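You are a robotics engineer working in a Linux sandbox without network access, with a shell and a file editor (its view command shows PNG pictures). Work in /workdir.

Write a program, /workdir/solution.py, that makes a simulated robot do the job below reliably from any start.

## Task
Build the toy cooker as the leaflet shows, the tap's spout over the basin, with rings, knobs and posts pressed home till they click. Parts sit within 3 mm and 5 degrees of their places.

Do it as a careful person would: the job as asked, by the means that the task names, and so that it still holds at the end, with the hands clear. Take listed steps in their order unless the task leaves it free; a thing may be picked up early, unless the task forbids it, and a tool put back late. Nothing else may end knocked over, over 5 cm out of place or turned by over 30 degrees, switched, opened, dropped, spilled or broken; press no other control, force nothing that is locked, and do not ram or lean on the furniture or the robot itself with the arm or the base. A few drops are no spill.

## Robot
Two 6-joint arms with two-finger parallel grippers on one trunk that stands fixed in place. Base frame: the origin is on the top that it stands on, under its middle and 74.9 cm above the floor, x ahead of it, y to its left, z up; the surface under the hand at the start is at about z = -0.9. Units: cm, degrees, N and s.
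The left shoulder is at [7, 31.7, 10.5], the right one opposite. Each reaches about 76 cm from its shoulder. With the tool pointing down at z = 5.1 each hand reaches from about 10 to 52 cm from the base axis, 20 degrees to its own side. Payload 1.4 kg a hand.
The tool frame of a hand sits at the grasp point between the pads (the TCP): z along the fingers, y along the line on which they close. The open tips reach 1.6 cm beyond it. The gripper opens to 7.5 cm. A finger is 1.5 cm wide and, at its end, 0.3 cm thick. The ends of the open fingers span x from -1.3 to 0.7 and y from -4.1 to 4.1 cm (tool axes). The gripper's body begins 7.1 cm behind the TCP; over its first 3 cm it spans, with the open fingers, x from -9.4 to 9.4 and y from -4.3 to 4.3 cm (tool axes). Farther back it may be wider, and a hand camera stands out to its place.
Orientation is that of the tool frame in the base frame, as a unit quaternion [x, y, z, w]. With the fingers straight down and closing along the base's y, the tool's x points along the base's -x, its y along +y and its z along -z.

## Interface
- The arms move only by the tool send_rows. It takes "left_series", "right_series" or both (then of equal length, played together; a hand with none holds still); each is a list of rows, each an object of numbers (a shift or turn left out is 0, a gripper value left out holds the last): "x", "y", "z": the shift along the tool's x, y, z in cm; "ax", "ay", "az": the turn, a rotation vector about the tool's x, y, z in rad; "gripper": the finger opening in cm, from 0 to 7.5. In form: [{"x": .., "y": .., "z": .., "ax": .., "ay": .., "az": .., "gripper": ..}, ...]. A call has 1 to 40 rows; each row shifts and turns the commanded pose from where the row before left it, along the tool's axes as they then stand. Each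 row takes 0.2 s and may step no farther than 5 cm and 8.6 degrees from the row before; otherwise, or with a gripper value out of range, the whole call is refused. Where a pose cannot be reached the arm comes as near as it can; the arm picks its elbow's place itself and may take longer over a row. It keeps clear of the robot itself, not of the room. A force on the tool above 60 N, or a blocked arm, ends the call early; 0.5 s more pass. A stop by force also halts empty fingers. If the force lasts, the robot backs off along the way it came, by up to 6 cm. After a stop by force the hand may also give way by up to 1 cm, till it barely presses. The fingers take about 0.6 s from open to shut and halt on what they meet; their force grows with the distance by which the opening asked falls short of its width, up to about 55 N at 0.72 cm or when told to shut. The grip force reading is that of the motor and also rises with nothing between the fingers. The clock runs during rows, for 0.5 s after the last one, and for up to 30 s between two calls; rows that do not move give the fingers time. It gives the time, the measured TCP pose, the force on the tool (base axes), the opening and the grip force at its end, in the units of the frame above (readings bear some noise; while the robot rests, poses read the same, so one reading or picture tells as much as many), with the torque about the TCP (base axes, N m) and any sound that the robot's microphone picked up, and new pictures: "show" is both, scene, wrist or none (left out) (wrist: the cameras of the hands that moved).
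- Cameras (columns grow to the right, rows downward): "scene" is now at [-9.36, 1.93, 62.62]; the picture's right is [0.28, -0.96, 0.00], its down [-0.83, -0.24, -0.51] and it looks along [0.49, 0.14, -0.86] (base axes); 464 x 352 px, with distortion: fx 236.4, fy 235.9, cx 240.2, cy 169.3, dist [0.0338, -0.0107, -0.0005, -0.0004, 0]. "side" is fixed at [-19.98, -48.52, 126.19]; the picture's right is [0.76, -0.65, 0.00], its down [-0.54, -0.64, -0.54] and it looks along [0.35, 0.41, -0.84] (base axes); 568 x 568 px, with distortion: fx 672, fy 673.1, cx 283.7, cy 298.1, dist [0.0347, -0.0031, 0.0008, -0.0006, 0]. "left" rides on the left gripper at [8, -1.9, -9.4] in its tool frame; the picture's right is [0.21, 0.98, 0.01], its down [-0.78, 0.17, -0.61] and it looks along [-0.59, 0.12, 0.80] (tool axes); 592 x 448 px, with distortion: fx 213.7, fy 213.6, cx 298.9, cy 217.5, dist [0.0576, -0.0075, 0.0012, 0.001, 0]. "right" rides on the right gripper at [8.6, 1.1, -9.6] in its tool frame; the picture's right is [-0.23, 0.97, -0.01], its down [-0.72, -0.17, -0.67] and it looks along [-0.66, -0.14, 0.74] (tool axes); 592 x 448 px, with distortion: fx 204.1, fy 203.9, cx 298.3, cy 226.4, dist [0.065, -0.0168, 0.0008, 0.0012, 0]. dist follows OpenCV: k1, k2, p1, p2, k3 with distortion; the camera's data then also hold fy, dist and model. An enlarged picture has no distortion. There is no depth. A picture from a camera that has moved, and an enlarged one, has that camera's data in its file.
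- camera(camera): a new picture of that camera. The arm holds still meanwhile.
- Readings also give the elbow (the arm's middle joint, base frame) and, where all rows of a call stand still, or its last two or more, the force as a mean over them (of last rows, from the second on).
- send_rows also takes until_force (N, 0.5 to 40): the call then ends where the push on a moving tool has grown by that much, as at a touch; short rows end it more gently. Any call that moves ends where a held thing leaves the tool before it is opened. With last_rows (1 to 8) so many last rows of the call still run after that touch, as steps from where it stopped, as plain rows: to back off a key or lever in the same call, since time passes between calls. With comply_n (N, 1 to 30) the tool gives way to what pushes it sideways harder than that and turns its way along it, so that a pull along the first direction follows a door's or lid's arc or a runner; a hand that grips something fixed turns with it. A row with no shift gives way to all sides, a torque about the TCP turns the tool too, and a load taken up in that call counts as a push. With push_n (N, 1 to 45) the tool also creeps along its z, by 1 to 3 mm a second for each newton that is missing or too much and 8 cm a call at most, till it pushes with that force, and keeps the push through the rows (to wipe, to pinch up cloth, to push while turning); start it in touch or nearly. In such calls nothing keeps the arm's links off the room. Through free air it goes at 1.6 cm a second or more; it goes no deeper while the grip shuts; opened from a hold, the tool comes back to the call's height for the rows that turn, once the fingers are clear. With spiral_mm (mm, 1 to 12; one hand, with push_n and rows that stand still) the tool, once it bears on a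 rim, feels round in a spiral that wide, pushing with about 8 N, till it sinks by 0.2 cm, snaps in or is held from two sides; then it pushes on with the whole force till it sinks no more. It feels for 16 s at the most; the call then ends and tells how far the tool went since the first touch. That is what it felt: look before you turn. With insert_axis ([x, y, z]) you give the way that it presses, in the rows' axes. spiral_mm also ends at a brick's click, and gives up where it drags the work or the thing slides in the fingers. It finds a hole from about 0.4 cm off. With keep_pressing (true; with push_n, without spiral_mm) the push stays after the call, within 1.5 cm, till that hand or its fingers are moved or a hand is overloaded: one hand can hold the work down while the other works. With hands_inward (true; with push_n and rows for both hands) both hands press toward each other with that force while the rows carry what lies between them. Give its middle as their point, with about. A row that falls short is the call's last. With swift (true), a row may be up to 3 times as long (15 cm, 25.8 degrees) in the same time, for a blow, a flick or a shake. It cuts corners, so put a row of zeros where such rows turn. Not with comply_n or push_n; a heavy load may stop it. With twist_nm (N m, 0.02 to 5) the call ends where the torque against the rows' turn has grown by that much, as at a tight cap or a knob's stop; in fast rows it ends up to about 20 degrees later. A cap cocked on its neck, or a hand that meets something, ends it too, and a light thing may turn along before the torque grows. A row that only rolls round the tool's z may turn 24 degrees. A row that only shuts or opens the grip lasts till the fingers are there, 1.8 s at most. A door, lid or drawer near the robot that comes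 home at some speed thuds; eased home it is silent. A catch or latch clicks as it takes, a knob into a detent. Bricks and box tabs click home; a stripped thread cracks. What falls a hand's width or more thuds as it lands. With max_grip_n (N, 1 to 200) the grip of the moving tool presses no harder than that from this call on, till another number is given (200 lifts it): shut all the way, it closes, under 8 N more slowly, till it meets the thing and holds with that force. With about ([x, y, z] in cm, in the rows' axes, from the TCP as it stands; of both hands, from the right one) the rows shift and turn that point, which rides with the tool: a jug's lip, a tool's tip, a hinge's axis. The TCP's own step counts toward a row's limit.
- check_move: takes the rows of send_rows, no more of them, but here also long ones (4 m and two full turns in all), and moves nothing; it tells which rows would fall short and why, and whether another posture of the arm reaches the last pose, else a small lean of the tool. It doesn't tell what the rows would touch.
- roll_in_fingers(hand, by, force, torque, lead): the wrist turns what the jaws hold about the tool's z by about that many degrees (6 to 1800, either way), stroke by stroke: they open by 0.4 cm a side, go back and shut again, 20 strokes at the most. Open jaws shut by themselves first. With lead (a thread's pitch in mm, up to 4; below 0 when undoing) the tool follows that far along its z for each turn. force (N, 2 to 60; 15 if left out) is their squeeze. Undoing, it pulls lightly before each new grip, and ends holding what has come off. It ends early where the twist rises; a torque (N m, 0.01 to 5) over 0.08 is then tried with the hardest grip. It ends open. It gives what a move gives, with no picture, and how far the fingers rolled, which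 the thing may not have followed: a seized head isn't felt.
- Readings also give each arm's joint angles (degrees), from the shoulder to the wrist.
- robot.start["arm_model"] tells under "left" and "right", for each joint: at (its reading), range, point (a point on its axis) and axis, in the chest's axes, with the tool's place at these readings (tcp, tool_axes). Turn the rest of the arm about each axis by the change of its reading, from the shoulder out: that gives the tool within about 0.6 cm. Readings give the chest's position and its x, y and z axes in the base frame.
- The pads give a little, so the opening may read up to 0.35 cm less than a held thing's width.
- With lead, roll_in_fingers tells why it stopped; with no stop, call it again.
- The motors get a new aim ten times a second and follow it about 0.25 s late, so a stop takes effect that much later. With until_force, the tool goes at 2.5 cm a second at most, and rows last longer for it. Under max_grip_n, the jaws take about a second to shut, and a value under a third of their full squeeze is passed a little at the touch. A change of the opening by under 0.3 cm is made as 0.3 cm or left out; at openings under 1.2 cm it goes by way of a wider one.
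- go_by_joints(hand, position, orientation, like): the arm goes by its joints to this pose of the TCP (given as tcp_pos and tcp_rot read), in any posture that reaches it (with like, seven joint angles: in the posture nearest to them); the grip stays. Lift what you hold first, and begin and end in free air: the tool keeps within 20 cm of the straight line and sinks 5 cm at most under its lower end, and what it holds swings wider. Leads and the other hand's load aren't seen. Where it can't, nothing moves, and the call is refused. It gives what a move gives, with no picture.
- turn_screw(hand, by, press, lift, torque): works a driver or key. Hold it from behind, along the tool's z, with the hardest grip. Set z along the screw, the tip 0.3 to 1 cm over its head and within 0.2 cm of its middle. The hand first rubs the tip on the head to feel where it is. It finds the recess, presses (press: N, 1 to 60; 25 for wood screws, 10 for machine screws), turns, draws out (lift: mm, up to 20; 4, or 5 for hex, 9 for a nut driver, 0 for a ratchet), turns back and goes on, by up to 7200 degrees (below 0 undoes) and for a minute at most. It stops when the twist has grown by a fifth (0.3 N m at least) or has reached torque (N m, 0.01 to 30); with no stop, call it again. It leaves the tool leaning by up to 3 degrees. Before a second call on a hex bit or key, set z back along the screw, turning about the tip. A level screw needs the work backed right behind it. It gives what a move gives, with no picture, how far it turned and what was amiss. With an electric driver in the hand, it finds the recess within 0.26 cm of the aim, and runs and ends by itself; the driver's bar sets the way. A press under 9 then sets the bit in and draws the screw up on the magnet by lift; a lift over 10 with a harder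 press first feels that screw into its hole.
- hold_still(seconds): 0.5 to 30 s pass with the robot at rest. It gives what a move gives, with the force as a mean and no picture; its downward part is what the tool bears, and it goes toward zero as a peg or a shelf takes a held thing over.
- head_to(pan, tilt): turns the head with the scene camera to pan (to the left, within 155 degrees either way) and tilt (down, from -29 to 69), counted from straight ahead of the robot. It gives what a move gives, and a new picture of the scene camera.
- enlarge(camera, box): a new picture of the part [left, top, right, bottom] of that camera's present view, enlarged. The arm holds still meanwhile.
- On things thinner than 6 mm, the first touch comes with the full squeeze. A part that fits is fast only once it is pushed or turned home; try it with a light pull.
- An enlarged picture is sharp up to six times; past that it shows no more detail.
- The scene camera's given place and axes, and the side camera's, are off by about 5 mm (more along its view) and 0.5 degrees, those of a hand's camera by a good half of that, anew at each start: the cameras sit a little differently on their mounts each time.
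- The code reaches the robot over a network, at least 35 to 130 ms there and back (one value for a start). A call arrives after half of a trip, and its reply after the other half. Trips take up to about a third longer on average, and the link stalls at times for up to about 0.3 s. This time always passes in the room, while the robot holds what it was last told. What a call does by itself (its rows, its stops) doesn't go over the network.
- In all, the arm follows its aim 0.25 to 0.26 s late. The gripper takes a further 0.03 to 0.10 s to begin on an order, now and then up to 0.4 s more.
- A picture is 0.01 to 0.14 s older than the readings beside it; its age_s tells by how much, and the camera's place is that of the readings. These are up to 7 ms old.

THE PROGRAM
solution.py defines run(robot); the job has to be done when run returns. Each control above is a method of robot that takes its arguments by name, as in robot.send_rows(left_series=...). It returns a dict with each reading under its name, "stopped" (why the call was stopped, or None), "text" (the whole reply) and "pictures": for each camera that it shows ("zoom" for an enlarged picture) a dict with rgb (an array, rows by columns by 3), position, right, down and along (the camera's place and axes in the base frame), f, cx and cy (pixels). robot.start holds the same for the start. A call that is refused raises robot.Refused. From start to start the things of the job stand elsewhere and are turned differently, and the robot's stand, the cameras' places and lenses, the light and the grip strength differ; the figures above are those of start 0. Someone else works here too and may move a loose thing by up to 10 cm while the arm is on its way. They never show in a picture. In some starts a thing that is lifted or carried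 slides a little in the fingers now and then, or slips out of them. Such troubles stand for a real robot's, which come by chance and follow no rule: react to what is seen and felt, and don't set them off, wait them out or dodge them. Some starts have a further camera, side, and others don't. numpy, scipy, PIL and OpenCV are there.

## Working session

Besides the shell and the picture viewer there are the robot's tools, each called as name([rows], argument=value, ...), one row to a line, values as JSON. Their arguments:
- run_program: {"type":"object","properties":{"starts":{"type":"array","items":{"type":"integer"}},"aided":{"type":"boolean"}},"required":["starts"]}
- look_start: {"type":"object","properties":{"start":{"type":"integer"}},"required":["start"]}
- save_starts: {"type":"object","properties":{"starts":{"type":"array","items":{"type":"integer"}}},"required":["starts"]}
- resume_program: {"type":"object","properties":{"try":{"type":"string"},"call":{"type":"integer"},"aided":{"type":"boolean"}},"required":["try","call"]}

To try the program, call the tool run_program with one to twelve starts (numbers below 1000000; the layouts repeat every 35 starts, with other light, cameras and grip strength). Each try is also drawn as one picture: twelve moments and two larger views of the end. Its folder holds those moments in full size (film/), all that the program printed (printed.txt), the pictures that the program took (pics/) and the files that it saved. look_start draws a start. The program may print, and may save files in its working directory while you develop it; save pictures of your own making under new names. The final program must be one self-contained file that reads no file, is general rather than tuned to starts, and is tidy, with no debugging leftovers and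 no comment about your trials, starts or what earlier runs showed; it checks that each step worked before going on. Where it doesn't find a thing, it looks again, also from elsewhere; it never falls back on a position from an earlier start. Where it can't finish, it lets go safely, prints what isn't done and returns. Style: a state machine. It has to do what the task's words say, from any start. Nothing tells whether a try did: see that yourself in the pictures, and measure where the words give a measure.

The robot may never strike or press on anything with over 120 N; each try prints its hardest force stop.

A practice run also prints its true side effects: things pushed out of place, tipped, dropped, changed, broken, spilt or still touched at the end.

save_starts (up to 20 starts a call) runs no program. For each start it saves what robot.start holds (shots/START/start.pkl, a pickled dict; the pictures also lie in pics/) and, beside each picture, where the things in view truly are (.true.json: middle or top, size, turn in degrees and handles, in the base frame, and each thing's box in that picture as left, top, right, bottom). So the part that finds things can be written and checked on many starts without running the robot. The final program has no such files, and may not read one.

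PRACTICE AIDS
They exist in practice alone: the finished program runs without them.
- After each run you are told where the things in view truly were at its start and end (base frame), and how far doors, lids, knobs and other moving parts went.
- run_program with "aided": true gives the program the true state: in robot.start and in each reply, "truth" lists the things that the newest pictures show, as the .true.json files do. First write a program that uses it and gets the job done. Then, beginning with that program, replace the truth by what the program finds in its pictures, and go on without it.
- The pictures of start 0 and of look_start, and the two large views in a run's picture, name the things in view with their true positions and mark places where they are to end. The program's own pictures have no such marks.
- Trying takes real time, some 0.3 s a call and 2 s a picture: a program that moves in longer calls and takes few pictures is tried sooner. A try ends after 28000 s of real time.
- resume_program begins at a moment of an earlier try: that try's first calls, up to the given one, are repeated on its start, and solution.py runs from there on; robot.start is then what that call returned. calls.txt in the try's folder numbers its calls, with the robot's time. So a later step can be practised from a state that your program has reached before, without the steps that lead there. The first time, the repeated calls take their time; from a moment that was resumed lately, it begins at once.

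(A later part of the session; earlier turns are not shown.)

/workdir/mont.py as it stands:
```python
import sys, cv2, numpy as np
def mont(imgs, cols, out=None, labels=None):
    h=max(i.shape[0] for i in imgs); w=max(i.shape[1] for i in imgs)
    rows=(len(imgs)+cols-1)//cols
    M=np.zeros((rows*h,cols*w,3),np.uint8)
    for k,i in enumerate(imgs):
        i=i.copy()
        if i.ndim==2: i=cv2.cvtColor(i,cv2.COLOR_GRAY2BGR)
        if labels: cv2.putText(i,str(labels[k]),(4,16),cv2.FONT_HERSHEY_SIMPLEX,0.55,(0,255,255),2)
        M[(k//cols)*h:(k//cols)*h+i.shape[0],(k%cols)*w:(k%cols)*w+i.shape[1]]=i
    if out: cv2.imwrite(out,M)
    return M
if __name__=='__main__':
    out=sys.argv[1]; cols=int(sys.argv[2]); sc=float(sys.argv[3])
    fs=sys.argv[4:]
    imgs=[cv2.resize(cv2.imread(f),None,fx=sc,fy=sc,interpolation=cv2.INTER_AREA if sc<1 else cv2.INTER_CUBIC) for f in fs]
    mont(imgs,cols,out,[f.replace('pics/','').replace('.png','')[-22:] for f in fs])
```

```bash
cd /workdir && ls && cat kin.py && cat xl.py
```

```text
cal1.pkl
cal2.pkl
cal4.pkl
calib1.py
calib2.py
calib3.py
calib4.py
calib5.py
col.py
exp1.py
exp2.py
exp3.py
io_.py
kin.py
mont.py
pics
reach.py
runs
shots
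solution.py
start0
stiff.py
tr.py
v
vis0.py
xl.py
import numpy as np
from scipy.spatial.transform import Rotation as Rot
def rv(v): return Rot.from_rotvec(v).as_matrix()
def Rz(a): c,s=np.cos(a),np.sin(a); return np.array([[c,-s,0],[s,c,0],[0,0,1.]])
def Ry(a): c,s=np.cos(a),np.sin(a); return np.array([[c,0,s],[0,1,0],[-s,0,c]])
def Rx(a): c,s=np.cos(a),np.sin(a); return np.array([[1,0,0],[0,c,-s],[0,s,c]])
def T(R=np.eye(3),p=(0,0,0)):
    M=np.eye(4);M[:3,:3]=R;M[:3,3]=p;return M
def inv(M): return T(M[:3,:3].T,-M[:3,:3].T@M[:3,3])
SG={'left':-1,'right':1}
T0=np.array([[0,0,1],[0,1,0],[-1,0,0.]])
def canon(h,deg):
    d=np.radians(np.array(deg,float)); s=SG[h]
    return np.array([s*d[0],d[1],d[3],d[4],-s*(d[5]-np.pi/2),s*d[6]])
def uncanon(h,q):
    s=SG[h]; d=np.degrees(q)
    return [s*d[0],d[1],0.0,d[2],d[3],90-s*d[4],s*d[5]]
def fk(h,q,full=False):
    b=np.array([6,-30*SG[h],10.5]); R=Rz(q[0]); s=b+R@[2,0,0]
    R=R@Ry(q[1]); e=s+R@[0,0,26.4]
    R=R@Ry(q[2]-np.pi/2); w4=e+R@[24.5,0,6]
    R=R@Ry(q[3]); w=w4+R@[7.4,0,0]
    R=R@Rz(q[4])@Rx(q[5])@T0
    M=T(R,w+R@[4.4,0,16.63])
    return (M,[b,s,e,w4,w]) if full else M
LO=np.radians([-148,-88,2,-88,-88,-118]);HI=np.radians([148,118,175,88,88,118])
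FA=np.hypot(24.5,6);FO=np.arctan2(6,24.5)
def ik(h,M):
    R=M[:3,:3]; w=M[:3,3]-R@[4.4,0,16.63]-np.array([6,-30*SG[h],10.5])
    q0=np.arctan2(w[1],w[0]); r=np.hypot(w[0],w[1])-2
    A=Rz(-q0)@R@T0.T
    q4=np.arcsin(np.clip(A[1,0],-1,1)); ph=np.arctan2(-A[2,0],A[0,0]); q5=np.arctan2(-A[1,2],A[1,1])
    x=r-7.4*np.cos(ph); z=w[2]+7.4*np.sin(ph); d=np.hypot(x,z)
    c=(d*d-26.4**2-FA**2)/(2*26.4*FA)
    if abs(c)>1: return None
    g=np.arccos(c); q1=np.arctan2(x,z)-np.arctan2(FA*np.sin(g),26.4+FA*c); q2=g+FO
    q3=ph-(q1+q2-np.pi/2); q3=(q3+np.pi)%(2*np.pi)-np.pi
    return np.array([q0,q1,q2,q3,q4,q5])
def pose(r,h): return T(Rot.from_quat(r[h+'_tcp_rot']).as_matrix(),r[h+'_tcp_pos'])
def down(yaw,tilt=0,side=0):
    return Rz(np.radians(yaw))@Ry(-np.radians(tilt))@Rx(np.radians(side))@np.diag([-1,1,-1.])
def rows_between(A,B,step=3.0,turn=7.0,n=None,g=None):
    d=B[:3,3]-A[:3,3]; w=Rot.from_matrix(A[:3,:3].T@B[:3,:3]).as_rotvec()
    if n is None: n=max(1,int(np.ceil(max(np.linalg.norm(d)/step,np.degrees(np.linalg.norm(w))/turn))))
    out=[];R=A[:3,:3]
    for i in range(n):
        s=R.T@d/n; row=dict(x=s[0],y=s[1],z=s[2],ax=w[0]/n,ay=w[1]/n,az=w[2]/n)
        row={k:float(v) for k,v in row.items()}
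        if g is not None: row['gripper']=g
        out.append(row); R=R@rv(w/n)
    return out
import pickle
class Log:
    def __init__(s,robot): s.r=robot; s.L=[]; s.last=robot.start; s.add('start',{},robot.start)
    def add(s,n,k,r):
        s.L.append((n,k,{a:({c:{x:y for x,y in p.items() if x!='rgb'} for c,p in b.items()} if a=='pictures' else b) for a,b in r.items()}))
    def __getattr__(s,n):
        def f(**k):
            r=getattr(s.r,n)(**k); s.add(n,k,r)
            if 'left_tcp_pos' in r: s.last=r
            return r
        return f
    def save(s): pickle.dump(s.L,open('log.pkl','wb'))
def err(A,B):
    return np.round(B[:3,3]-A[:3,3],2),np.round(np.degrees(Rot.from_matrix(B[:3,:3]@A[:3,:3].T).as_rotvec()),1)
def ok(q,m=1): return q is not None and (q>LO+np.radians(m)).all() and (q<HI-np.radians(m)).all()
def camT(p): return T(np.array([p['right'],p['down'],p['along']]).T,p['position'])
class X:
    def __init__(s,robot):
        s.R=Log(robot); s.cmd={h:pose(robot.start,h) for h in SG}
        s.C={h:inv(pose(robot.start,h))@camT(robot.start['pictures'][h]) for h in SG}
        s.K={h:robot.start['pictures'][h] for h in robot.start['pictures']}
        s.scene=robot.start['pictures']['scene']
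    def path(s,h,Ms,g=None,**k):
        rows=[];A=s.cmd[h]
        for M in Ms: rows+=rows_between(A,M,g=g);A=M
        while rows:
            r=s.R.send_rows(**{h+'_series':rows[:40]},**(k if len(rows)<=40 else {})); rows=rows[40:]
        s.cmd[h]=A
        print(len(s.R.L)-1,h,'err',*err(A,pose(r,h)),r[h+'_contact_force'],r['stopped'],r['time'])
        return r
    def go(s,h,M,g=None,**k): return s.path(h,[M],g,**k)
    def goj(s,h,M,g=None,**k):
        a=ik(h,s.cmd[h]);b=ik(h,M)
        if not ok(b): print('unreachable',h,None if b is None else np.degrees(b)); return None
        n=int(np.abs(b-a).max()/np.radians(4))+1
        return s.path(h,[fk(h,a+(b-a)*(i+1)/n) for i in range(n)],g,**k)
    def zoom(s,cam,P,z=6):
        p=s.scene if cam=='scene' else s.K[cam]
        Cw=pose(s.R.last,cam)@s.C[cam] if cam in SG else camT(p)
        v=inv(Cw)@np.r_[P,1]; u=v[:2]/v[2]; r2=u@u; d=p['dist']; u=u*(1+d[0]*r2+d[1]*r2*r2)*p['f']+[p['cx'],p['cy']]
        H,W=p['rgb'].shape[:2]; w,hh=W/z,H/z
        x=np.clip(u[0]-w/2,0,W-w);y=np.clip(u[1]-hh/2,0,H-hh)
        return s.R.enlarge(camera=cam,box=[int(x),int(y),int(x+w),int(y+hh)])
    def head(s,pan,tilt): s.scene=s.R.head_to(pan=pan,tilt=tilt)['pictures']['scene']
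def frame(z,x):
    z=np.array(z,float);z/=np.linalg.norm(z);x=np.array(x,float);x-=z*(x@z);x/=np.linalg.norm(x)
    return np.array([x,np.cross(z,x),z]).T
```

```bash
cd /workdir && cat vis0.py && cat calib1.py && cat tr.py && cat io_.py
```

```text
import cv2, numpy as np
from scipy.spatial import ConvexHull
from kin import *
def apply(M,P): return P@M[:3,:3].T+M[:3,3]
def twist(v): return T(rv(v[3:6]),v[:3])
class Picture:
    def __init__(s,d,off=0.0):
        s.rgb=d['rgb']; s.f=np.array([d['f'],d.get('fy',d['f'])]); s.c=np.array([d['cx'],d['cy']])+off
        s.k=np.array(d.get('dist',[0]*5),float)
        u,_,v=np.linalg.svd(np.array([d['right'],d['down'],d['along']]).T)
        s.pose=T(u@v,d['position']); s.h,s.w=s.rgb.shape[:2]
        s.img=cv2.GaussianBlur(s.rgb.astype(np.float32),(0,0),0.8)
    def project(s,P):
        u=P[:,:2]/np.maximum(P[:,2:],0.5)
        if s.k[0]:
            r2=np.minimum((u*u).sum(1,keepdims=True),4.0); xy=u[:,:1]*u[:,1:]
            u=u*(1+r2*(s.k[0]+r2*s.k[1]))+np.hstack([2*s.k[2]*xy+s.k[3]*(r2+2*u[:,:1]**2),s.k[2]*(r2+2*u[:,1:]**2)+2*s.k[3]*xy])
        return u*s.f+s.c
    def inside(s,u,m=3): return (u[:,0]>m)&(u[:,0]<s.w-1-m)&(u[:,1]>m)&(u[:,1]<s.h-1-m)
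    def sample(s,u):
        u=u.astype(np.float32); return cv2.remap(s.img,u[...,0],u[...,1],cv2.INTER_CUBIC,borderMode=cv2.BORDER_REPLICATE)
def hull(P): 
    e=ConvexHull(np.array(P,float)).equations; return np.unique(e.round(5),axis=0)
def box(lo,hi): return np.array([[1,0,0,-hi[0]],[0,1,0,-hi[1]],[0,0,1,-hi[2]],[-1,0,0,lo[0]],[0,-1,0,lo[1]],[0,0,-1,lo[2]]],float)
def prism(x,y,r,z0,z1,n=12):
    a=np.arange(n)*2*np.pi/n
    return np.vstack([np.c_[np.cos(a),np.sin(a),0*a,-r*np.cos(np.pi/n)-x*np.cos(a)-y*np.sin(a)],[[0,0,1,-z1],[0,0,-1,z0]]])
def hidden(P,eye,solids,slack=0.03):
    out=np.zeros(len(P),bool); D=eye-P
    for E in solids:
        a=P@E[:,:3].T+E[:,3]+slack; b=D@E[:,:3].T; b=np.where(abs(b)<1e-9,1e-9,b); t=-a/b
        out|=np.maximum(np.where(b<0,t,0).max(1),0)<np.minimum(np.where(b>0,t,1).min(1),1)
    return out
class Shape:
    def __init__(s): s.P=[];s.D=[];s.G=[];s.tubes=[];s.solids=[]
    def line(s,a,b,n,g=''):
        a=np.array(a,float);b=np.array(b,float);t=(np.arange(n)[:,None]+1)/(n+1)
        s.P.append(a+t*(b-a));s.D.append(np.tile((b-a)/np.linalg.norm(b-a),(n,1)));s.G+=[g]*n
    def rect(s,x,y,z,w,d,nw,nd,g=''):
        for k in(-1,1):
            s.line((x-w/2,y+k*d/2,z),(x+w/2,y+k*d/2,z),nw,g); s.line((x+k*w/2,y-d/2,z),(x+k*w/2,y+d/2,z),nd,g)
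    def circle(s,x,y,z,r,n,g=''):
        a=np.arange(n)*2*np.pi/n
        s.P.append(np.c_[x+r*np.cos(a),y+r*np.sin(a),0*a+z]);s.D.append(np.c_[-np.sin(a),np.cos(a),0*a]);s.G+=[g]*n
    def tube(s,a,b,r,n,g=''): s.tubes.append((np.array(a,float),np.array(b,float),r,n,g))
    def edges(s,eye):
        P=list(s.P);D=list(s.D);G=list(s.G)
        for a,b,r,n,g in s.tubes:
            d=(b-a)/np.linalg.norm(b-a); e=eye-a; e=e-d*(e@d); L=max(np.linalg.norm(e),1e-6); e/=L
            c=min(r/L,1); t=(np.arange(n)[:,None]+1)/(n+1)
            for k in(-1,1):
                P.append(a+t*(b-a)+r*(c*e+k*np.sqrt(1-c*c)*np.cross(d,e)));D.append(np.tile(d,(n,1)));G+=[g]*n
        return np.vstack(P),np.vstack(D),np.array(G)
def hand_solids(w):
    S=[box((-9.6,-4.6,-20),(1.0,4.6,-6.0))]
    for k in(-1,1):
        y=w/2
        S.append(hull([(x,k*(y+dy),z) for x,dy,z in [(1,-.2,1.9),(1,.5,1.9),(-1.4,-.2,1.9),(-1.4,.5,1.9),(1,-.2,-7),(1,2.9,-7),(1,2.9,-4.5),(-9.6,-.2,-7),(-9.6,2.9,-7),(-9.6,-.2,-5.5)]]))
    return S
def normals(pic,M,P,D):
    u=pic.project(apply(M,P)); t=pic.project(apply(M,P+0.02*D))-u
    t/=np.linalg.norm(t,axis=1,keepdims=True)+1e-9
    return u,np.c_[-t[:,1],t[:,0]]
def seek(pic,u,n,reach):
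    k=np.arange(-int(reach)-2,int(reach)+3); t=np.c_[n[:,1],-n[:,0]]
    prof=sum(pic.sample(u[:,None]+k[None,:,None]*n[:,None]+j*t[:,None]) for j in(-1.5,0,1.5))/3
    g=np.linalg.norm(prof[:,2:]-prof[:,:-2],axis=2)/2/(prof[:,1:-1].mean(2)+40)*100
    mid=g[:,1:-1]; k=k[2:-2]
    sc=np.where((mid>=g[:,:-2])&(mid>g[:,2:]),np.minimum(mid,12)*np.exp(-0.5*(k/(0.7*reach))**2),0)
    i=sc.argmax(1); r=np.arange(len(u)); a,b,c=g[r,i],g[r,i+1],g[r,i+2]
    d=k[i]+np.clip(0.5*(a-c)/np.minimum(a-2*b+c,-1e-6),-.5,.5)
    return d,np.where(sc[r,i]>0,np.clip((b-1.2)/5,0,1),0)
def oriented(pic,blur=1.2,cap=6):
    im=cv2.GaussianBlur(pic.img,(0,0),blur); lum=im.mean(2)+40
    gx=cv2.Sobel(im,cv2.CV_32F,1,0)/8;gy=cv2.Sobel(im,cv2.CV_32F,0,1)/8
    xx=(gx*gx).sum(2);xy=(gx*gy).sum(2);yy=(gy*gy).sum(2);out=[]
    for a in np.arange(8)*np.pi/8:
        c,s=np.cos(a),np.sin(a)
        m=np.sqrt(np.maximum(c*c*xx+2*c*s*xy+s*s*yy,0))-np.sqrt(np.maximum(s*s*xx-2*c*s*xy+c*c*yy,0))
        out.append(np.clip(m/lum*100,0,cap)/cap)
    return np.array(out)
import sys
from vis0 import *
from io_ import *
from mont import mont
G0=dict(H=6.7,px=11.8,py=6.8,pw=2.45,pd=1.85,tx=7,ty=4.0,tw=1.2,bx=7,by=-.6,br=2.42,x1=-8.8,x2=-1.9,ry=.2,rr=.7,rh=.8,ky=-6.1,kr=.5,kh=1.0,W=17,rt=.58,kt=.4,kx=7)
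def block(g):
    class o: pass
    o.__dict__; 
    for k,v in g.items(): setattr(o,k,v)
    s=Shape(); s.rect(0,0,0,27,o.W,40,26,'top'); s.rect(0,0,-o.H,27,o.W,16,10,'foot')
    for a in(-1,1):
        s.rect(a*o.px,o.py,0,o.pw,o.pd,6,5,'post')
        for b in(-1,1): s.line((a*13.5,b*o.W/2,0),(a*13.5,b*o.W/2,-o.H),10,'corner')
    s.rect(o.tx,o.ty,0,o.tw,o.tw,4,4,'tap'); s.circle(o.bx,o.by,0,o.br,36,'basin')
    s.solids.append(box((-13.5,-o.W/2,-o.H),(13.5,o.W/2,0)))
    for x in(o.x1,o.x2):
        s.circle(x,o.ry,o.rh,o.rt,12,'rtop'); s.tube((x,o.ry,0),(x,o.ry,o.rh-.1),o.rr,3,'rside')
    for x in(o.x1,o.x2,o.kx):
        s.circle(x,o.ky,o.kh,o.kt,10,'ktop'); s.tube((x,o.ky,0),(x,o.ky,o.kh-.1),o.kr,3,'kside')
    return s
def visible(pic,M,sh,tool=None,w=7.5):
    eye=np.linalg.inv(M)[:3,3]; P,D,G=sh.edges(eye); Q=apply(M,P)
    ok=~hidden(P,eye,sh.solids)&(Q[:,2]>1)&pic.inside(pic.project(Q))
    if tool is not None: ok&=~hidden(apply(tool,Q),tool[:3,3],hand_solids(w))
    return P,D,G,ok
def coarse(pic,M,sh,tool,amp=8,step=0.6):
    O=oriented(pic); P,D,G,ok=visible(pic,M,sh,tool); P=P[ok];D=D[ok]
    best=(-1,None); g=np.radians(np.arange(-amp,amp+.01,step))
    for roll in np.radians([-6,-3,0,3,6]):
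        M1=T(Rz(roll))@M; u,n=normals(pic,M1,P,D); b=np.round(np.arctan2(n[:,1],n[:,0])/(np.pi/8)).astype(int)%8
        ux=(pic.project(apply(T(Rx(.05))@M1,P))-pic.project(apply(T(Rx(-.05))@M1,P)))*10
        uy=(pic.project(apply(T(Ry(.05))@M1,P))-pic.project(apply(T(Ry(-.05))@M1,P)))*10
        U=np.round(u+g[:,None,None,None]*ux+g[None,:,None,None]*uy).astype(int)
        sc=O[b,np.clip(U[...,1],0,pic.h-1),np.clip(U[...,0],0,pic.w-1)].mean(2)
        i,j=np.unravel_index(sc.argmax(),sc.shape)
        if sc[i,j]>best[0]: best=(sc[i,j],T(Rx(g[i])@Ry(g[j]))@M1)
    return best[1]
def refine(pic,M,sh,tool,reaches=(10,7,5,3,2,2)):
    for R in reaches:
        P,D,G,ok=visible(pic,M,sh,tool); P=P[ok];D=D[ok]
        u,n=normals(pic,M,P,D); d,w=seek(pic,u,n,R); tgt=u+d[:,None]*n
        for it in range(3):
            r=((pic.project(apply(M,P))-tgt)*n).sum(1)
            J=np.array([((pic.project(apply(twist(e*1e-4)@M,P))-tgt)*n).sum(1)-r for e in np.eye(6)]).T*1e4
            W=w/(1+(r/(R/4))**2)
            M=twist(-np.linalg.solve(J.T@(J*W[:,None])+np.diag([1,1,1,100,100,100]),J.T@(W*r)))@M
    return M,dict(ok=ok,tgt=tgt,n=n,w=w,r=r,G=G[ok]),float((w*(abs(r)<.7)).mean())
def draw(pic,u,im=None,col=(255,0,255),z=1):
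    if im is None: im=cv2.resize(pic.rgb[:,:,::-1],None,fx=z,fy=z,interpolation=cv2.INTER_CUBIC)
    for p in u:
        if abs(p).max()<1e4: cv2.circle(im,tuple(np.round(((p+.5)*z-.5)*16).astype(int).tolist()),14,col,-1,cv2.LINE_AA,4)
    return im
if __name__=='__main__':
    sh=block(G0); out=[]; ims=[]
    for s in (2,3,5,12,22,25):
        L=runpics(f'runs/006_start{s}')
        b=[t for t in L[0][2]['truth'] if t['name']=='toy cooker block'][0]; sc=b['size'][0]/27
        B=T(Rz(np.radians(b['yaw']))*sc,[*b['centre'][:2],b['foot_top_z'][0]+6.7*sc])
        for i,(n,k,r) in enumerate(L):
            if n!='send_rows' or not r.get('pictures'): continue
            h,p=list(r['pictures'].items())[0]; pic=Picture(rgb(p)); tool=inv(pose(r,h))@pic.pose
            M0=inv(pic.pose)@B; M=coarse(pic,M0,sh,tool); M,m,q=refine(pic,M,sh,tool)
            out.append(dict(s=s,i=i,h=h,p=p,r=r,M=M,B=B,q=q,tool=tool,prev=L[i-1][2]))
            if L[i+1][0]=='enlarge': out[-1]['zoom']=L[i+1][2]['pictures']['zoom']
            if s==3 and i%4==0:
                P,D,G,ok=visible(pic,M,sh,tool)
                ims.append(draw(pic,pic.project(apply(M,P[ok])),draw(pic,pic.project(apply(M0,P[ok][::3])),col=(255,255,0))))
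        print(s,np.round([o['q'] for o in out if o['s']==s],2))
    pickle.dump(out,open('cal1.pkl','wb')); mont(ims[:6],3,'v/a.png')
import json,glob,pickle,numpy as np
def truth(s):
    best=[]
    for c in ('side','scene','left','right'):
        try: t=json.load(open(f'shots/{s}/pics/000_{c}.true.json'))['things']
        except FileNotFoundError: continue
        for x in t:
            if not any(x['name']==y['name'] and x['centre']==y['centre'] for y in best): best.append(x)
    return best
if __name__=='__main__':
    for s in range(35):
        T=truth(s)
        g=lambda n:[x for x in T if x['name']==n]
        f=lambda x:'(%.0f,%.0f)'%tuple(x['centre'][:2])
        fy=lambda x:'(%.0f,%.0f,%.0f)'%(*x['centre'][:2],x['yaw'])
        print(s,'blk',*[fy(x) for x in g('toy cooker block')],'rest',*[fy(x) for x in g('parts rest')],'tap',*[fy(x)+str(x['tilt']) for x in g('toy tap')],'plk',*[fy(x) for x in g('red toy plank')],'bas',*[f(x) for x in g('toy sink basin')],'rng',*[f(x) for x in g('toy hob ring')],'rk',*[f(x) for x in g('red toy knob')],'bk',*[f(x) for x in g('blue toy knob')], len(T))
import json,glob,pickle,cv2,numpy as np
def loadpic(f):
    p=json.load(open(f[:-4]+'.json')); p={k:(np.array(v) if isinstance(v,list) else v) for k,v in p.items()}
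    p['rgb']=cv2.imread(f)[:,:,::-1].copy(); return p
def runpics(d):
    """list of (call index, name, args, reply) with rgb filled in"""
    L=pickle.load(open(d+'/log.pkl','rb'))
    fs=sorted(glob.glob(d+'/pics/*.png')); by={}
    for f in fs: by.setdefault(f.split('_')[-1][:-4],[]).append(f)
    idx={k:0 for k in by}
    for n,k,r in L:
        for c,p in r.get('pictures',{}).items():
            p['file']=by[c][idx[c]]; idx[c]+=1
    return L
def rgb(p):
    p=dict(p); p['rgb']=cv2.imread(p['file'])[:,:,::-1].copy(); return p
```

```bash
cd /workdir && python3 tr.py && cat shots/0/pics/000_scene.true.json | head -c 5000; cat calib5.py; cat stiff.py; cat col.py
```

```text
0 blk (42,24,86) rest (40,52,-77) tap (21,40,12)93 plk (50,-9,90) bas (27,-19) rng (27,-9) (27,-2) rk (23,28) (27,8) bk (13,-22) 14
1 blk (34,32,-81) rest (67,42,-177) tap (57,12,71)93 plk (25,-11,35) bas (24,2) rng (6,15) (40,8) rk (11,20) (16,15) bk (12,8) 15
2 blk (42,6,-76) rest (28,34,-106) tap (15,36,100)93 plk (50,-22,-86) bas (40,-36) rng (42,-23) (24,-17) rk (12,2) (30,-9) bk (34,-26) 16
3 blk (31,-3,3) rest (43,25,-66) tap (28,17,5)93 plk (54,-43,146) bas (16,-48) rng (45,-21) (22,-39) rk (36,-24) (52,-19) bk (31,-35) 16
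4 blk (31,19,-84) rest (33,48,-122) tap (52,34,-31)93 plk (53,-22,3) bas (50,5) rng (27,-12) (44,-3) rk (8,-2) (51,24) bk (25,-18) 15
5 blk (20,-5,-89) rest (31,30,-80) tap (40,11,-129)93 plk (50,-39,79) bas (12,-43) rng (30,-34) (45,-6) rk (25,-41) (24,-24) bk (39,-8) 16
6 blk (27,-5,-102) rest (42,30,-118) tap (38,13,-31)93 plk (44,-26,-104) bas (32,-31) rng (17,-35) (15,-46) rk (-3,-19) (43,6) bk (10,-10) 16
7 blk (36,22,-101) rest (47,49,-111) tap (24,44,84)93 plk (37,-9,-2) bas (52,23) rng (9,-14) (29,-28) rk (24,5) (21,-3) bk (17,14) 14
8 blk (28,15,89) rest (27,46,-126) tap (39,44,71)52 plk (53,-28,-73) bas (31,-31) rng (35,-4) (46,-4) rk (27,-4) (47,6) bk (18,-18) 14
9 blk (30,18,-101) rest (28,52,-93) tap (40,39,158)93 plk (38,-16,96) bas (31,-3) rng (8,-8) (22,-10) rk (11,6) (17,-31) bk (17,4) 15
10 blk (35,12,-26) rest (52,37,-107) tap (26,39,62)93 plk (44,-20,-97) bas (39,-7) rng (30,-22) (6,-14) rk (54,-16) (22,-25) bk (14,-25) 15
11 blk (29,20,-169) rest (21,44,-78) tap (23,64,-59)93 plk (24,-10,98) bas (26,-32) rng (36,-12) (44,-27) rk (6,-8) (17,-19) bk (42,-1) 15
12 blk (30,-4,79) rest (39,27,-87) tap (17,24,119)93 plk (40,-46,73) bas (33,-31) rng (24,-35) (15,-53) rk (21,-43) (17,-22) bk (45,-11) 16
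13 blk (26,8,24) rest (45,35,-98) tap (29,38,11)93 plk (43,-27,-105) bas (11,-17) rng (49,-32) (28,-33) rk (29,-23) (37,-23) bk (27,-16) 15
14 blk (30,12,28) rest (35,41,-73) tap (15,35,36)93 plk (45,-22,6) bas (36,-30) rng (14,-10) (37,-8) rk (48,-5) (17,-29) bk (19,-19) 15
15 blk (30,16,-96) rest (43,52,-89) tap (13,45,-11)93 plk (42,-12,-93) bas (15,-10) rng (10,5) (26,-33) rk (42,-29) (34,-6) bk (58,-16) 15
16 blk (31,12,-2) rest (39,41,-122) tap (59,28,-49)93 plk (32,-40,-106) bas (23,-16) rng (14,-8) (36,-6) rk (46,-23) (26,-30) bk (33,-21) 15
17 blk (29,-18,174) rest (25,6,-72) tap (38,0,96)93 plk (46,-56,-85) bas (26,-77) rng (26,-51) (53,-59) rk (44,-30) (23,-33) bk (12,-57) 15
18 blk (24,30,-93) rest (27,60,-114) tap (50,46,-24)93 plk (40,-4,-98) bas (27,-6) rng (16,-5) (47,34) rk (14,-18) (27,10) bk (18,4) 15
19 blk (25,26,-80) rest (20,54,-92) tap (42,47,-61)93 plk (42,-10,-52) bas (28,-5) rng (57,-3) (20,4) rk (6,7) (24,-23) bk (19,-7) 15
20 blk (24,-23,112) rest (24,12,-121) tap (38,-8,-163)93 plk (50,-32,-88) bas (48,-9) rng (20,-51) (39,-53) rk (39,-42) (22,-43) bk (13,-55) 15
21 blk (28,7,10) rest (28,43,-89) tap (28,60,-8)93 plk (45,-14,-80) bas (16,-21) rng (23,-33) (12,-9) rk (52,-11) (30,-6) bk (40,-26) 15
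22 blk (24,5,-78) rest (41,38,-88) tap (41,16,-153)93 plk (46,-17,-79) bas (55,-22) rng (16,-26) (42,6) rk (39,-31) (3,-9) bk (28,-30) 16
23 blk (38,11,-146) rest (52,41,-97) tap (34,35,94)93 plk (42,-28,79) bas (33,-15) rng (7,-12) (16,-20) rk (22,-7) (33,-34) bk (42,-12) 15
24 blk (35,-9,-80) rest (35,24,-128) tap (12,12,-146)93 plk (49,-40,-80) bas (34,-43) rng (22,-26) (48,-5) rk (53,-26) (60,-32) bk (22,-39) 15
25 blk (18,-3,-84) rest (44,26,-104) tap (33,1,53)93 plk (43,-48,11) bas (45,-8) rng (16,-42) (28,-19) rk (28,-35) (21,-46) bk (28,-28) 15
26 blk (21,-12,-78) rest (37,12,-81) tap (17,14,162)93 plk (58,-36,-90) bas (48,-44) rng (20,-44) (33,-58) rk (18,-34) (40,-41) bk (40,-27) 15
27 blk (34,19,169) rest (30,51,-77) tap (48,45,-63)93 plk (39,-18,-98) bas (22,-22) rng (10,10) (49,-17) rk (26,4) (40,2) bk (29,-2) 15
28 blk (36,3,7) rest (36,32,-79) tap (24,22,-165)93 plk (58,-34,-20) bas (53,-22) rng (27,-52) (20,-38) rk (40,-37) (42,-18) bk (33,-21) 16
29 blk (39,10,-102) rest (44,40,-123) tap (24,28,36)93 plk (42,-26,-100) bas (31,-9) rng (13,-20) (17,5) rk (22,-22) (20,-14) bk (25,-35) 15
30 blk (41,24,-124) rest (48,54,-80) tap (37,66,99)93 plk (41,-18,-117) bas (12,-11) rng (26,-12) (14,-0) rk (31,6) (23,-4) bk (10,12) 15
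31 blk (18,7,88) rest (25,44,-115) tap (43,35,89)93 plk (43,-27,88) bas (40,-5) rng (52,-5) (36,8) rk (54,-12) (18,-23) bk (34,-33) 15
32 blk (23,-5,-174) rest (24,27,-88) tap (28,13,93)93 plk (46,-42,-74) bas (22,-56) rng (27,-31) (23,-23) rk (32,-49) (19,-39) bk (34,-16) 16
33 blk (31,10,-106) rest (42,38,-102) tap (32,52,-146)93 plk (30,-31,169) bas (29,-15) rng (-3,-13) (16,-16) rk (38,-21) (43,6) bk (9,2) 15
34 blk (33,12,-43) rest (57,40,-161) tap (60,22,-151)93 plk (22,-14,-138) bas (-10,-7) rng (12,-7) (23,-22) rk (8,-3) (-2,11) bk (13,8) 15
{"time_s": 0.0, "things": [{"name": "toy cooker block", "centre": [41.7, 24.0, 2.8], "size": [25.9, 16.3, 7.4], "yaw": 86.0, "tilt": 0, "foot_top_z": [-0.9, 6.5], "box": [171, 91, 263, 157]}, {"name": "toy sink basin", "centre": [26.8, -19.2, 0.3], "size": [5.4, 5.4, 2.5], "yaw": 91.0, "tilt": 0, "foot_top_z": [-0.9, 1.6], "box": [334, 186, 355, 204]}, {"name": "toy tap", "centre": [21.1, 40.3, -0.1], "size": [1.7, 4.5, 6.1], "yaw": 12.0, "tilt": 93, "foot_top_z": [-1.1, 0.9], "box": [142, 155, 158, 173]}, {"name": "tiled back board", "centre": [42.4, 52.7, 4.7], "size": [21.2, 0.6, 10.0], "yaw": 103.0, "tilt": 0, "foot_top_z": [-0.3, 9.7], "box": [104, 85, 175, 108]}, {"name": "red toy plank", "centre": [50.1, -8.7, -0.1], "size": [25.9, 3.8, 1.5], "yaw": 90.0, "tilt": 0, "foot_top_z": [-0.9, 0.6], "box": [278, 116, 356, 144]}, {"name": "toy hob ring", "centre": [26.7, -9.4, -0.2], "size": [5.2, 5.2, 1.4], "yaw": -127.0, "tilt": 0, "foot_top_z": [-0.9, 0.5], "box": [300, 180, 319, 197]}, {"name": "toy hob ring", "centre": [27.1, -1.8, -0.2], "size": [5.2, 5.2, 1.4], "yaw": 95.0, "tilt": 0, "foot_top_z": [-0.9, 0.5], "box": [276, 173, 293, 189]}, {"name": "red toy knob", "centre": [23.4, 28.2, 0.1], "size": [2.7, 2.7, 1.9], "yaw":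 -2.0, "tilt": 0, "foot_top_z": [-0.9, 1.0], "box": [183, 162, 193, 172]}, {"name": "red toy knob", "centre": [27.0, 8.3, 0.1], "size": [2.7, 2.7, 1.9], "yaw": 84.0, "tilt": 0, "foot_top_z": [-0.9, 1.0], "box": [248, 168, 257, 178]}, {"name": "blue toy knob", "centre": [12.9, -22.3, 0.1], "size": [2.7, 2.7, 1.9], "yaw": -171.0, "tilt": 0, "foot_top_z": [-0.9, 1.0], "box": [346, 240, 358, 252]}, {"name": "grooved post", "centre": [36.2, 59.6, 6.5], "size": [2.3, 1.7, 13.7], "yaw": 103.0, "tilt": 0, "foot_top_z": [-0.3, 13.4], "box": [99, 85, 123, 116]}, {"name": "grooved post", "centre": [40.0, 43.7, 6.5], "size": [2.3, 1.7, 13.7], "yaw": 103.0, "tilt": 0, "foot_top_z": [-0.3, 13.4], "box": [151, 87, 169, 119]}, {"name": "parts rest", "centre": [40.1, 52.1, 0.2], "size": [24.0, 8.6, 2.1], "yaw": -77.0, "tilt": 0, "foot_top_z": [-0.9, 1.2], "box": [106, 104, 180, 126]}, {"name": "pencil case", "centre": [68.6, -28.1, 2.2], "size": [21.4, 6.5, 6.3], "yaw": -87.0, "tilt": 0, "foot_top_z": [-0.9, 5.4], "box": [346, 87, 410, 112]}]}from calib1 import *
from scipy.optimize import least_squares
np.set_printoptions(precision=2,suppress=True,linewidth=200)
good,g=pickle.load(open('cal4.pkl','rb'))
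def gtorque(h,q):
    def U(q):
        M,(b,s,e,w4,w)=fk(h,q,True); return 9.81*(1.2*(s[2]+e[2])/2+1.0*(e[2]+w4[2])/2+.45*w4[2]+.4*w[2]+.9*(w+M[:3,2]*7)[2])/100
    return np.array([(U(q+d*1e-4)-U(q))/1e-4 for d in np.eye(6)])
for mode in (0,1,2):
  print('mode',mode)
  for s in (2,3,5,12,22,25):
    O=[o for o in good if o['s']==s]
    for o in O:
        o['q6']=ik(o['h'],pose(o['r'],o['h'])); o['g']=gtorque(o['h'],o['q6']); o['dir']=np.sign(o['q6']-ik(o['h'],pose(o['prev'],o['h'])) ) if 'left_tcp_pos' in o['prev'] else np.zeros(6)
    def res(x,raw=False):
        B=T(Rz(x[3]),O[0]['B'][:3,3]+x[:3]-[0,0,.7])@T(O[0]['B'][:3,:3]*(1+x[4])); out=[]
        sc=np.linalg.norm(B[:3,0])
        for o in O:
            y=x[5:17] if o['h']=='left' else x[17:29]
            q=o['q6']+y[:6]
            if mode>=1: q=q-x[29:35]*o['g']
            if mode>=2: q=q+x[35:41]*o['dir']
            tool=fk(o['h'],q); M=o['M'].copy(); M[:3]*=1+x[4]
            t2=B@np.linalg.inv(M)@inv(o['tool']@twist(y[6:])); E=inv(tool)@t2
            out.append(np.r_[t2[:3,3]-tool[:3,3],np.degrees(Rot.from_matrix(t2[:3,:3]@tool[:3,:3].T).as_rotvec())])
        if raw: return np.array(out)
        return np.r_[(np.array(out)/[.05,.05,.05,.15,.15,.15]).ravel(),x[:5]/[.04,.04,.04,.005,.001],x[5:29]/np.tile([.06]*6+[.25]*3+[.005]*3,2),x[29:35]/.03,x[35:]/.01]
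    f=least_squares(res,np.zeros(41),loss='soft_l1'); x=f.x; r=res(x,True)
    print(s,'rms',np.sqrt((r**2).mean(0)),'med',np.median(abs(r),0),'L',np.degrees(x[5:11]).round(1),x[11:14],'R',np.degrees(x[17:23]).round(1),x[23:26])
    if mode: print('    comp deg/Nm',np.degrees(x[29:35]),'backl',np.degrees(x[35:]))
from io_ import *
from kin import *
np.set_printoptions(precision=2,suppress=True,linewidth=200)
def jac(h,q):
    M=fk(h,q); J=np.zeros((6,6))
    for i in range(6):
        N=fk(h,q+np.eye(6)[i]*1e-5); J[:3,i]=(N[:3,3]-M[:3,3])/100/1e-5; J[3:,i]=Rot.from_matrix(N[:3,:3]@M[:3,:3].T).as_rotvec()/1e-5
    return J
if __name__=='__main__':
  for d in ['runs/004_start0']+[f'runs/006_start{s}' for s in (2,3,5,12)]:
    L=pickle.load(open(d+'/log.pkl','rb')); cmd={h:pose(L[0][2],h) for h in SG}; A=[];B=[]
    for n,k,r in L:
        if n!='send_rows': continue
        for h in SG:
            if h+'_series' in k:
                for w in k[h+'_series']: cmd[h]=cmd[h]@T(rv([w.get(a,0) for a in('ax','ay','az')]),[w.get(a,0) for a in 'xyz'])
                q=canon(h,r[h+'_joint angles']); qc=ik(h,cmd[h])
                if qc is None: continue
                A.append(ik(h,pose(r,h))-qc); B.append(jac(h,q).T@np.r_[r[h+'_contact_force'],r[h+'_moment']])
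    A=np.array(A);B=np.array(B)
    print(d,'K',np.array([np.polyfit(A[:,j],B[:,j],1)[0] for j in range(6)]),'corr',np.array([np.corrcoef(A[:,j],B[:,j])[0,1] for j in range(6)]),'sd tau',B.std(0),'sd lag',np.degrees(A.std(0)))
from io_ import *
from vis0 import *
from tr import truth
import collections
S=collections.defaultdict(list)
for s in range(35):
    Tt=truth(s); b=[x for x in Tt if x['name']=='toy cooker block'][0]; sc=b['size'][0]/27; z0=b['foot_top_z'][0]
    for cam in ('side','scene'):
        p=Picture(loadpic(f'shots/{s}/pics/000_{cam}.png'))
        vis=json.load(open(f'shots/{s}/pics/000_{cam}.true.json'))['things']
        for t in vis:
            n=t['name']; R=Rz(np.radians(t['yaw'])); c=np.array(t['centre'])
            if n=='toy cooker block': P=[(x,y,2.3) for x in(-10,-5,2) for y in(-3,3)]
            elif n=='red toy plank': P=[(x,0,.8) for x in(-8,-4,0,4,8)]
            elif n=='tiled back board': P=[(x,0,z) for x in(-5,-2,2,5) for z in(-1,1.5,3.5)]
            elif n=='parts rest': P=[(x,y,1.1) for x in(-5,-3,3,5) for y in (-1,-2.5)]
            elif n=='grooved post': P=[(0,0,z) for z in(-2,0,2,4)]
            elif n=='pencil case': P=[(x,y,2) for x in(-5,0,5) for y in (-2,2)]
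            elif n=='leaflet': continue
            elif 'knob' in n:
                l,tp,r,bt=t['box']; im=p.rgb[max(tp,0):bt,max(l,0):r].reshape(-1,3).astype(float)
                if len(im)<9: continue
                k=(im[:,0] if 'red' in n else im[:,2])+10; k=np.argsort(-k/(im[:,1]+10))[:len(im)//3]; S[n].append(np.median(im[k],0)); continue
            elif 'basin' in n:
                l,tp,r,bt=t['box']; im=p.rgb[max(tp,0):bt,max(l,0):r].reshape(-1,3).astype(float)
                if len(im)<9: continue
                S[n].append(np.median(im[np.argsort(-im[:,0])[:len(im)//4]],0)); continue
            else: continue
            u=p.project(apply(inv(p.pose),np.array(P)*sc@R.T+c)); 
            if p.inside(u).all(): S[n].append(np.median(p.sample(u[None])[0],0))
        u=p.project(apply(inv(p.pose),np.array([(x,y,z0) for x in(15,25,35,45) for y in range(-40,41,8)],float)))
        c=p.sample(u[p.inside(u)][None])[0]; c=c[c[:,1]>c[:,0]+8]; S['table'].append(np.median(c,0))
im=np.full((700,1000,3),255,np.uint8)
for i,(n,v) in enumerate(S.items()):
    v=np.array(v); a=np.log((v[:,0]+10)/(v[:,1]+10)); b=np.log((v[:,2]+10)/(v[:,1]+10))
    print(n,len(v),'a',np.percentile(a,[5,20,50,80,95]).round(2),'b',np.percentile(b,[5,20,50,80,95]).round(2),'G',np.percentile(v[:,1],[5,50,95]).round())
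```

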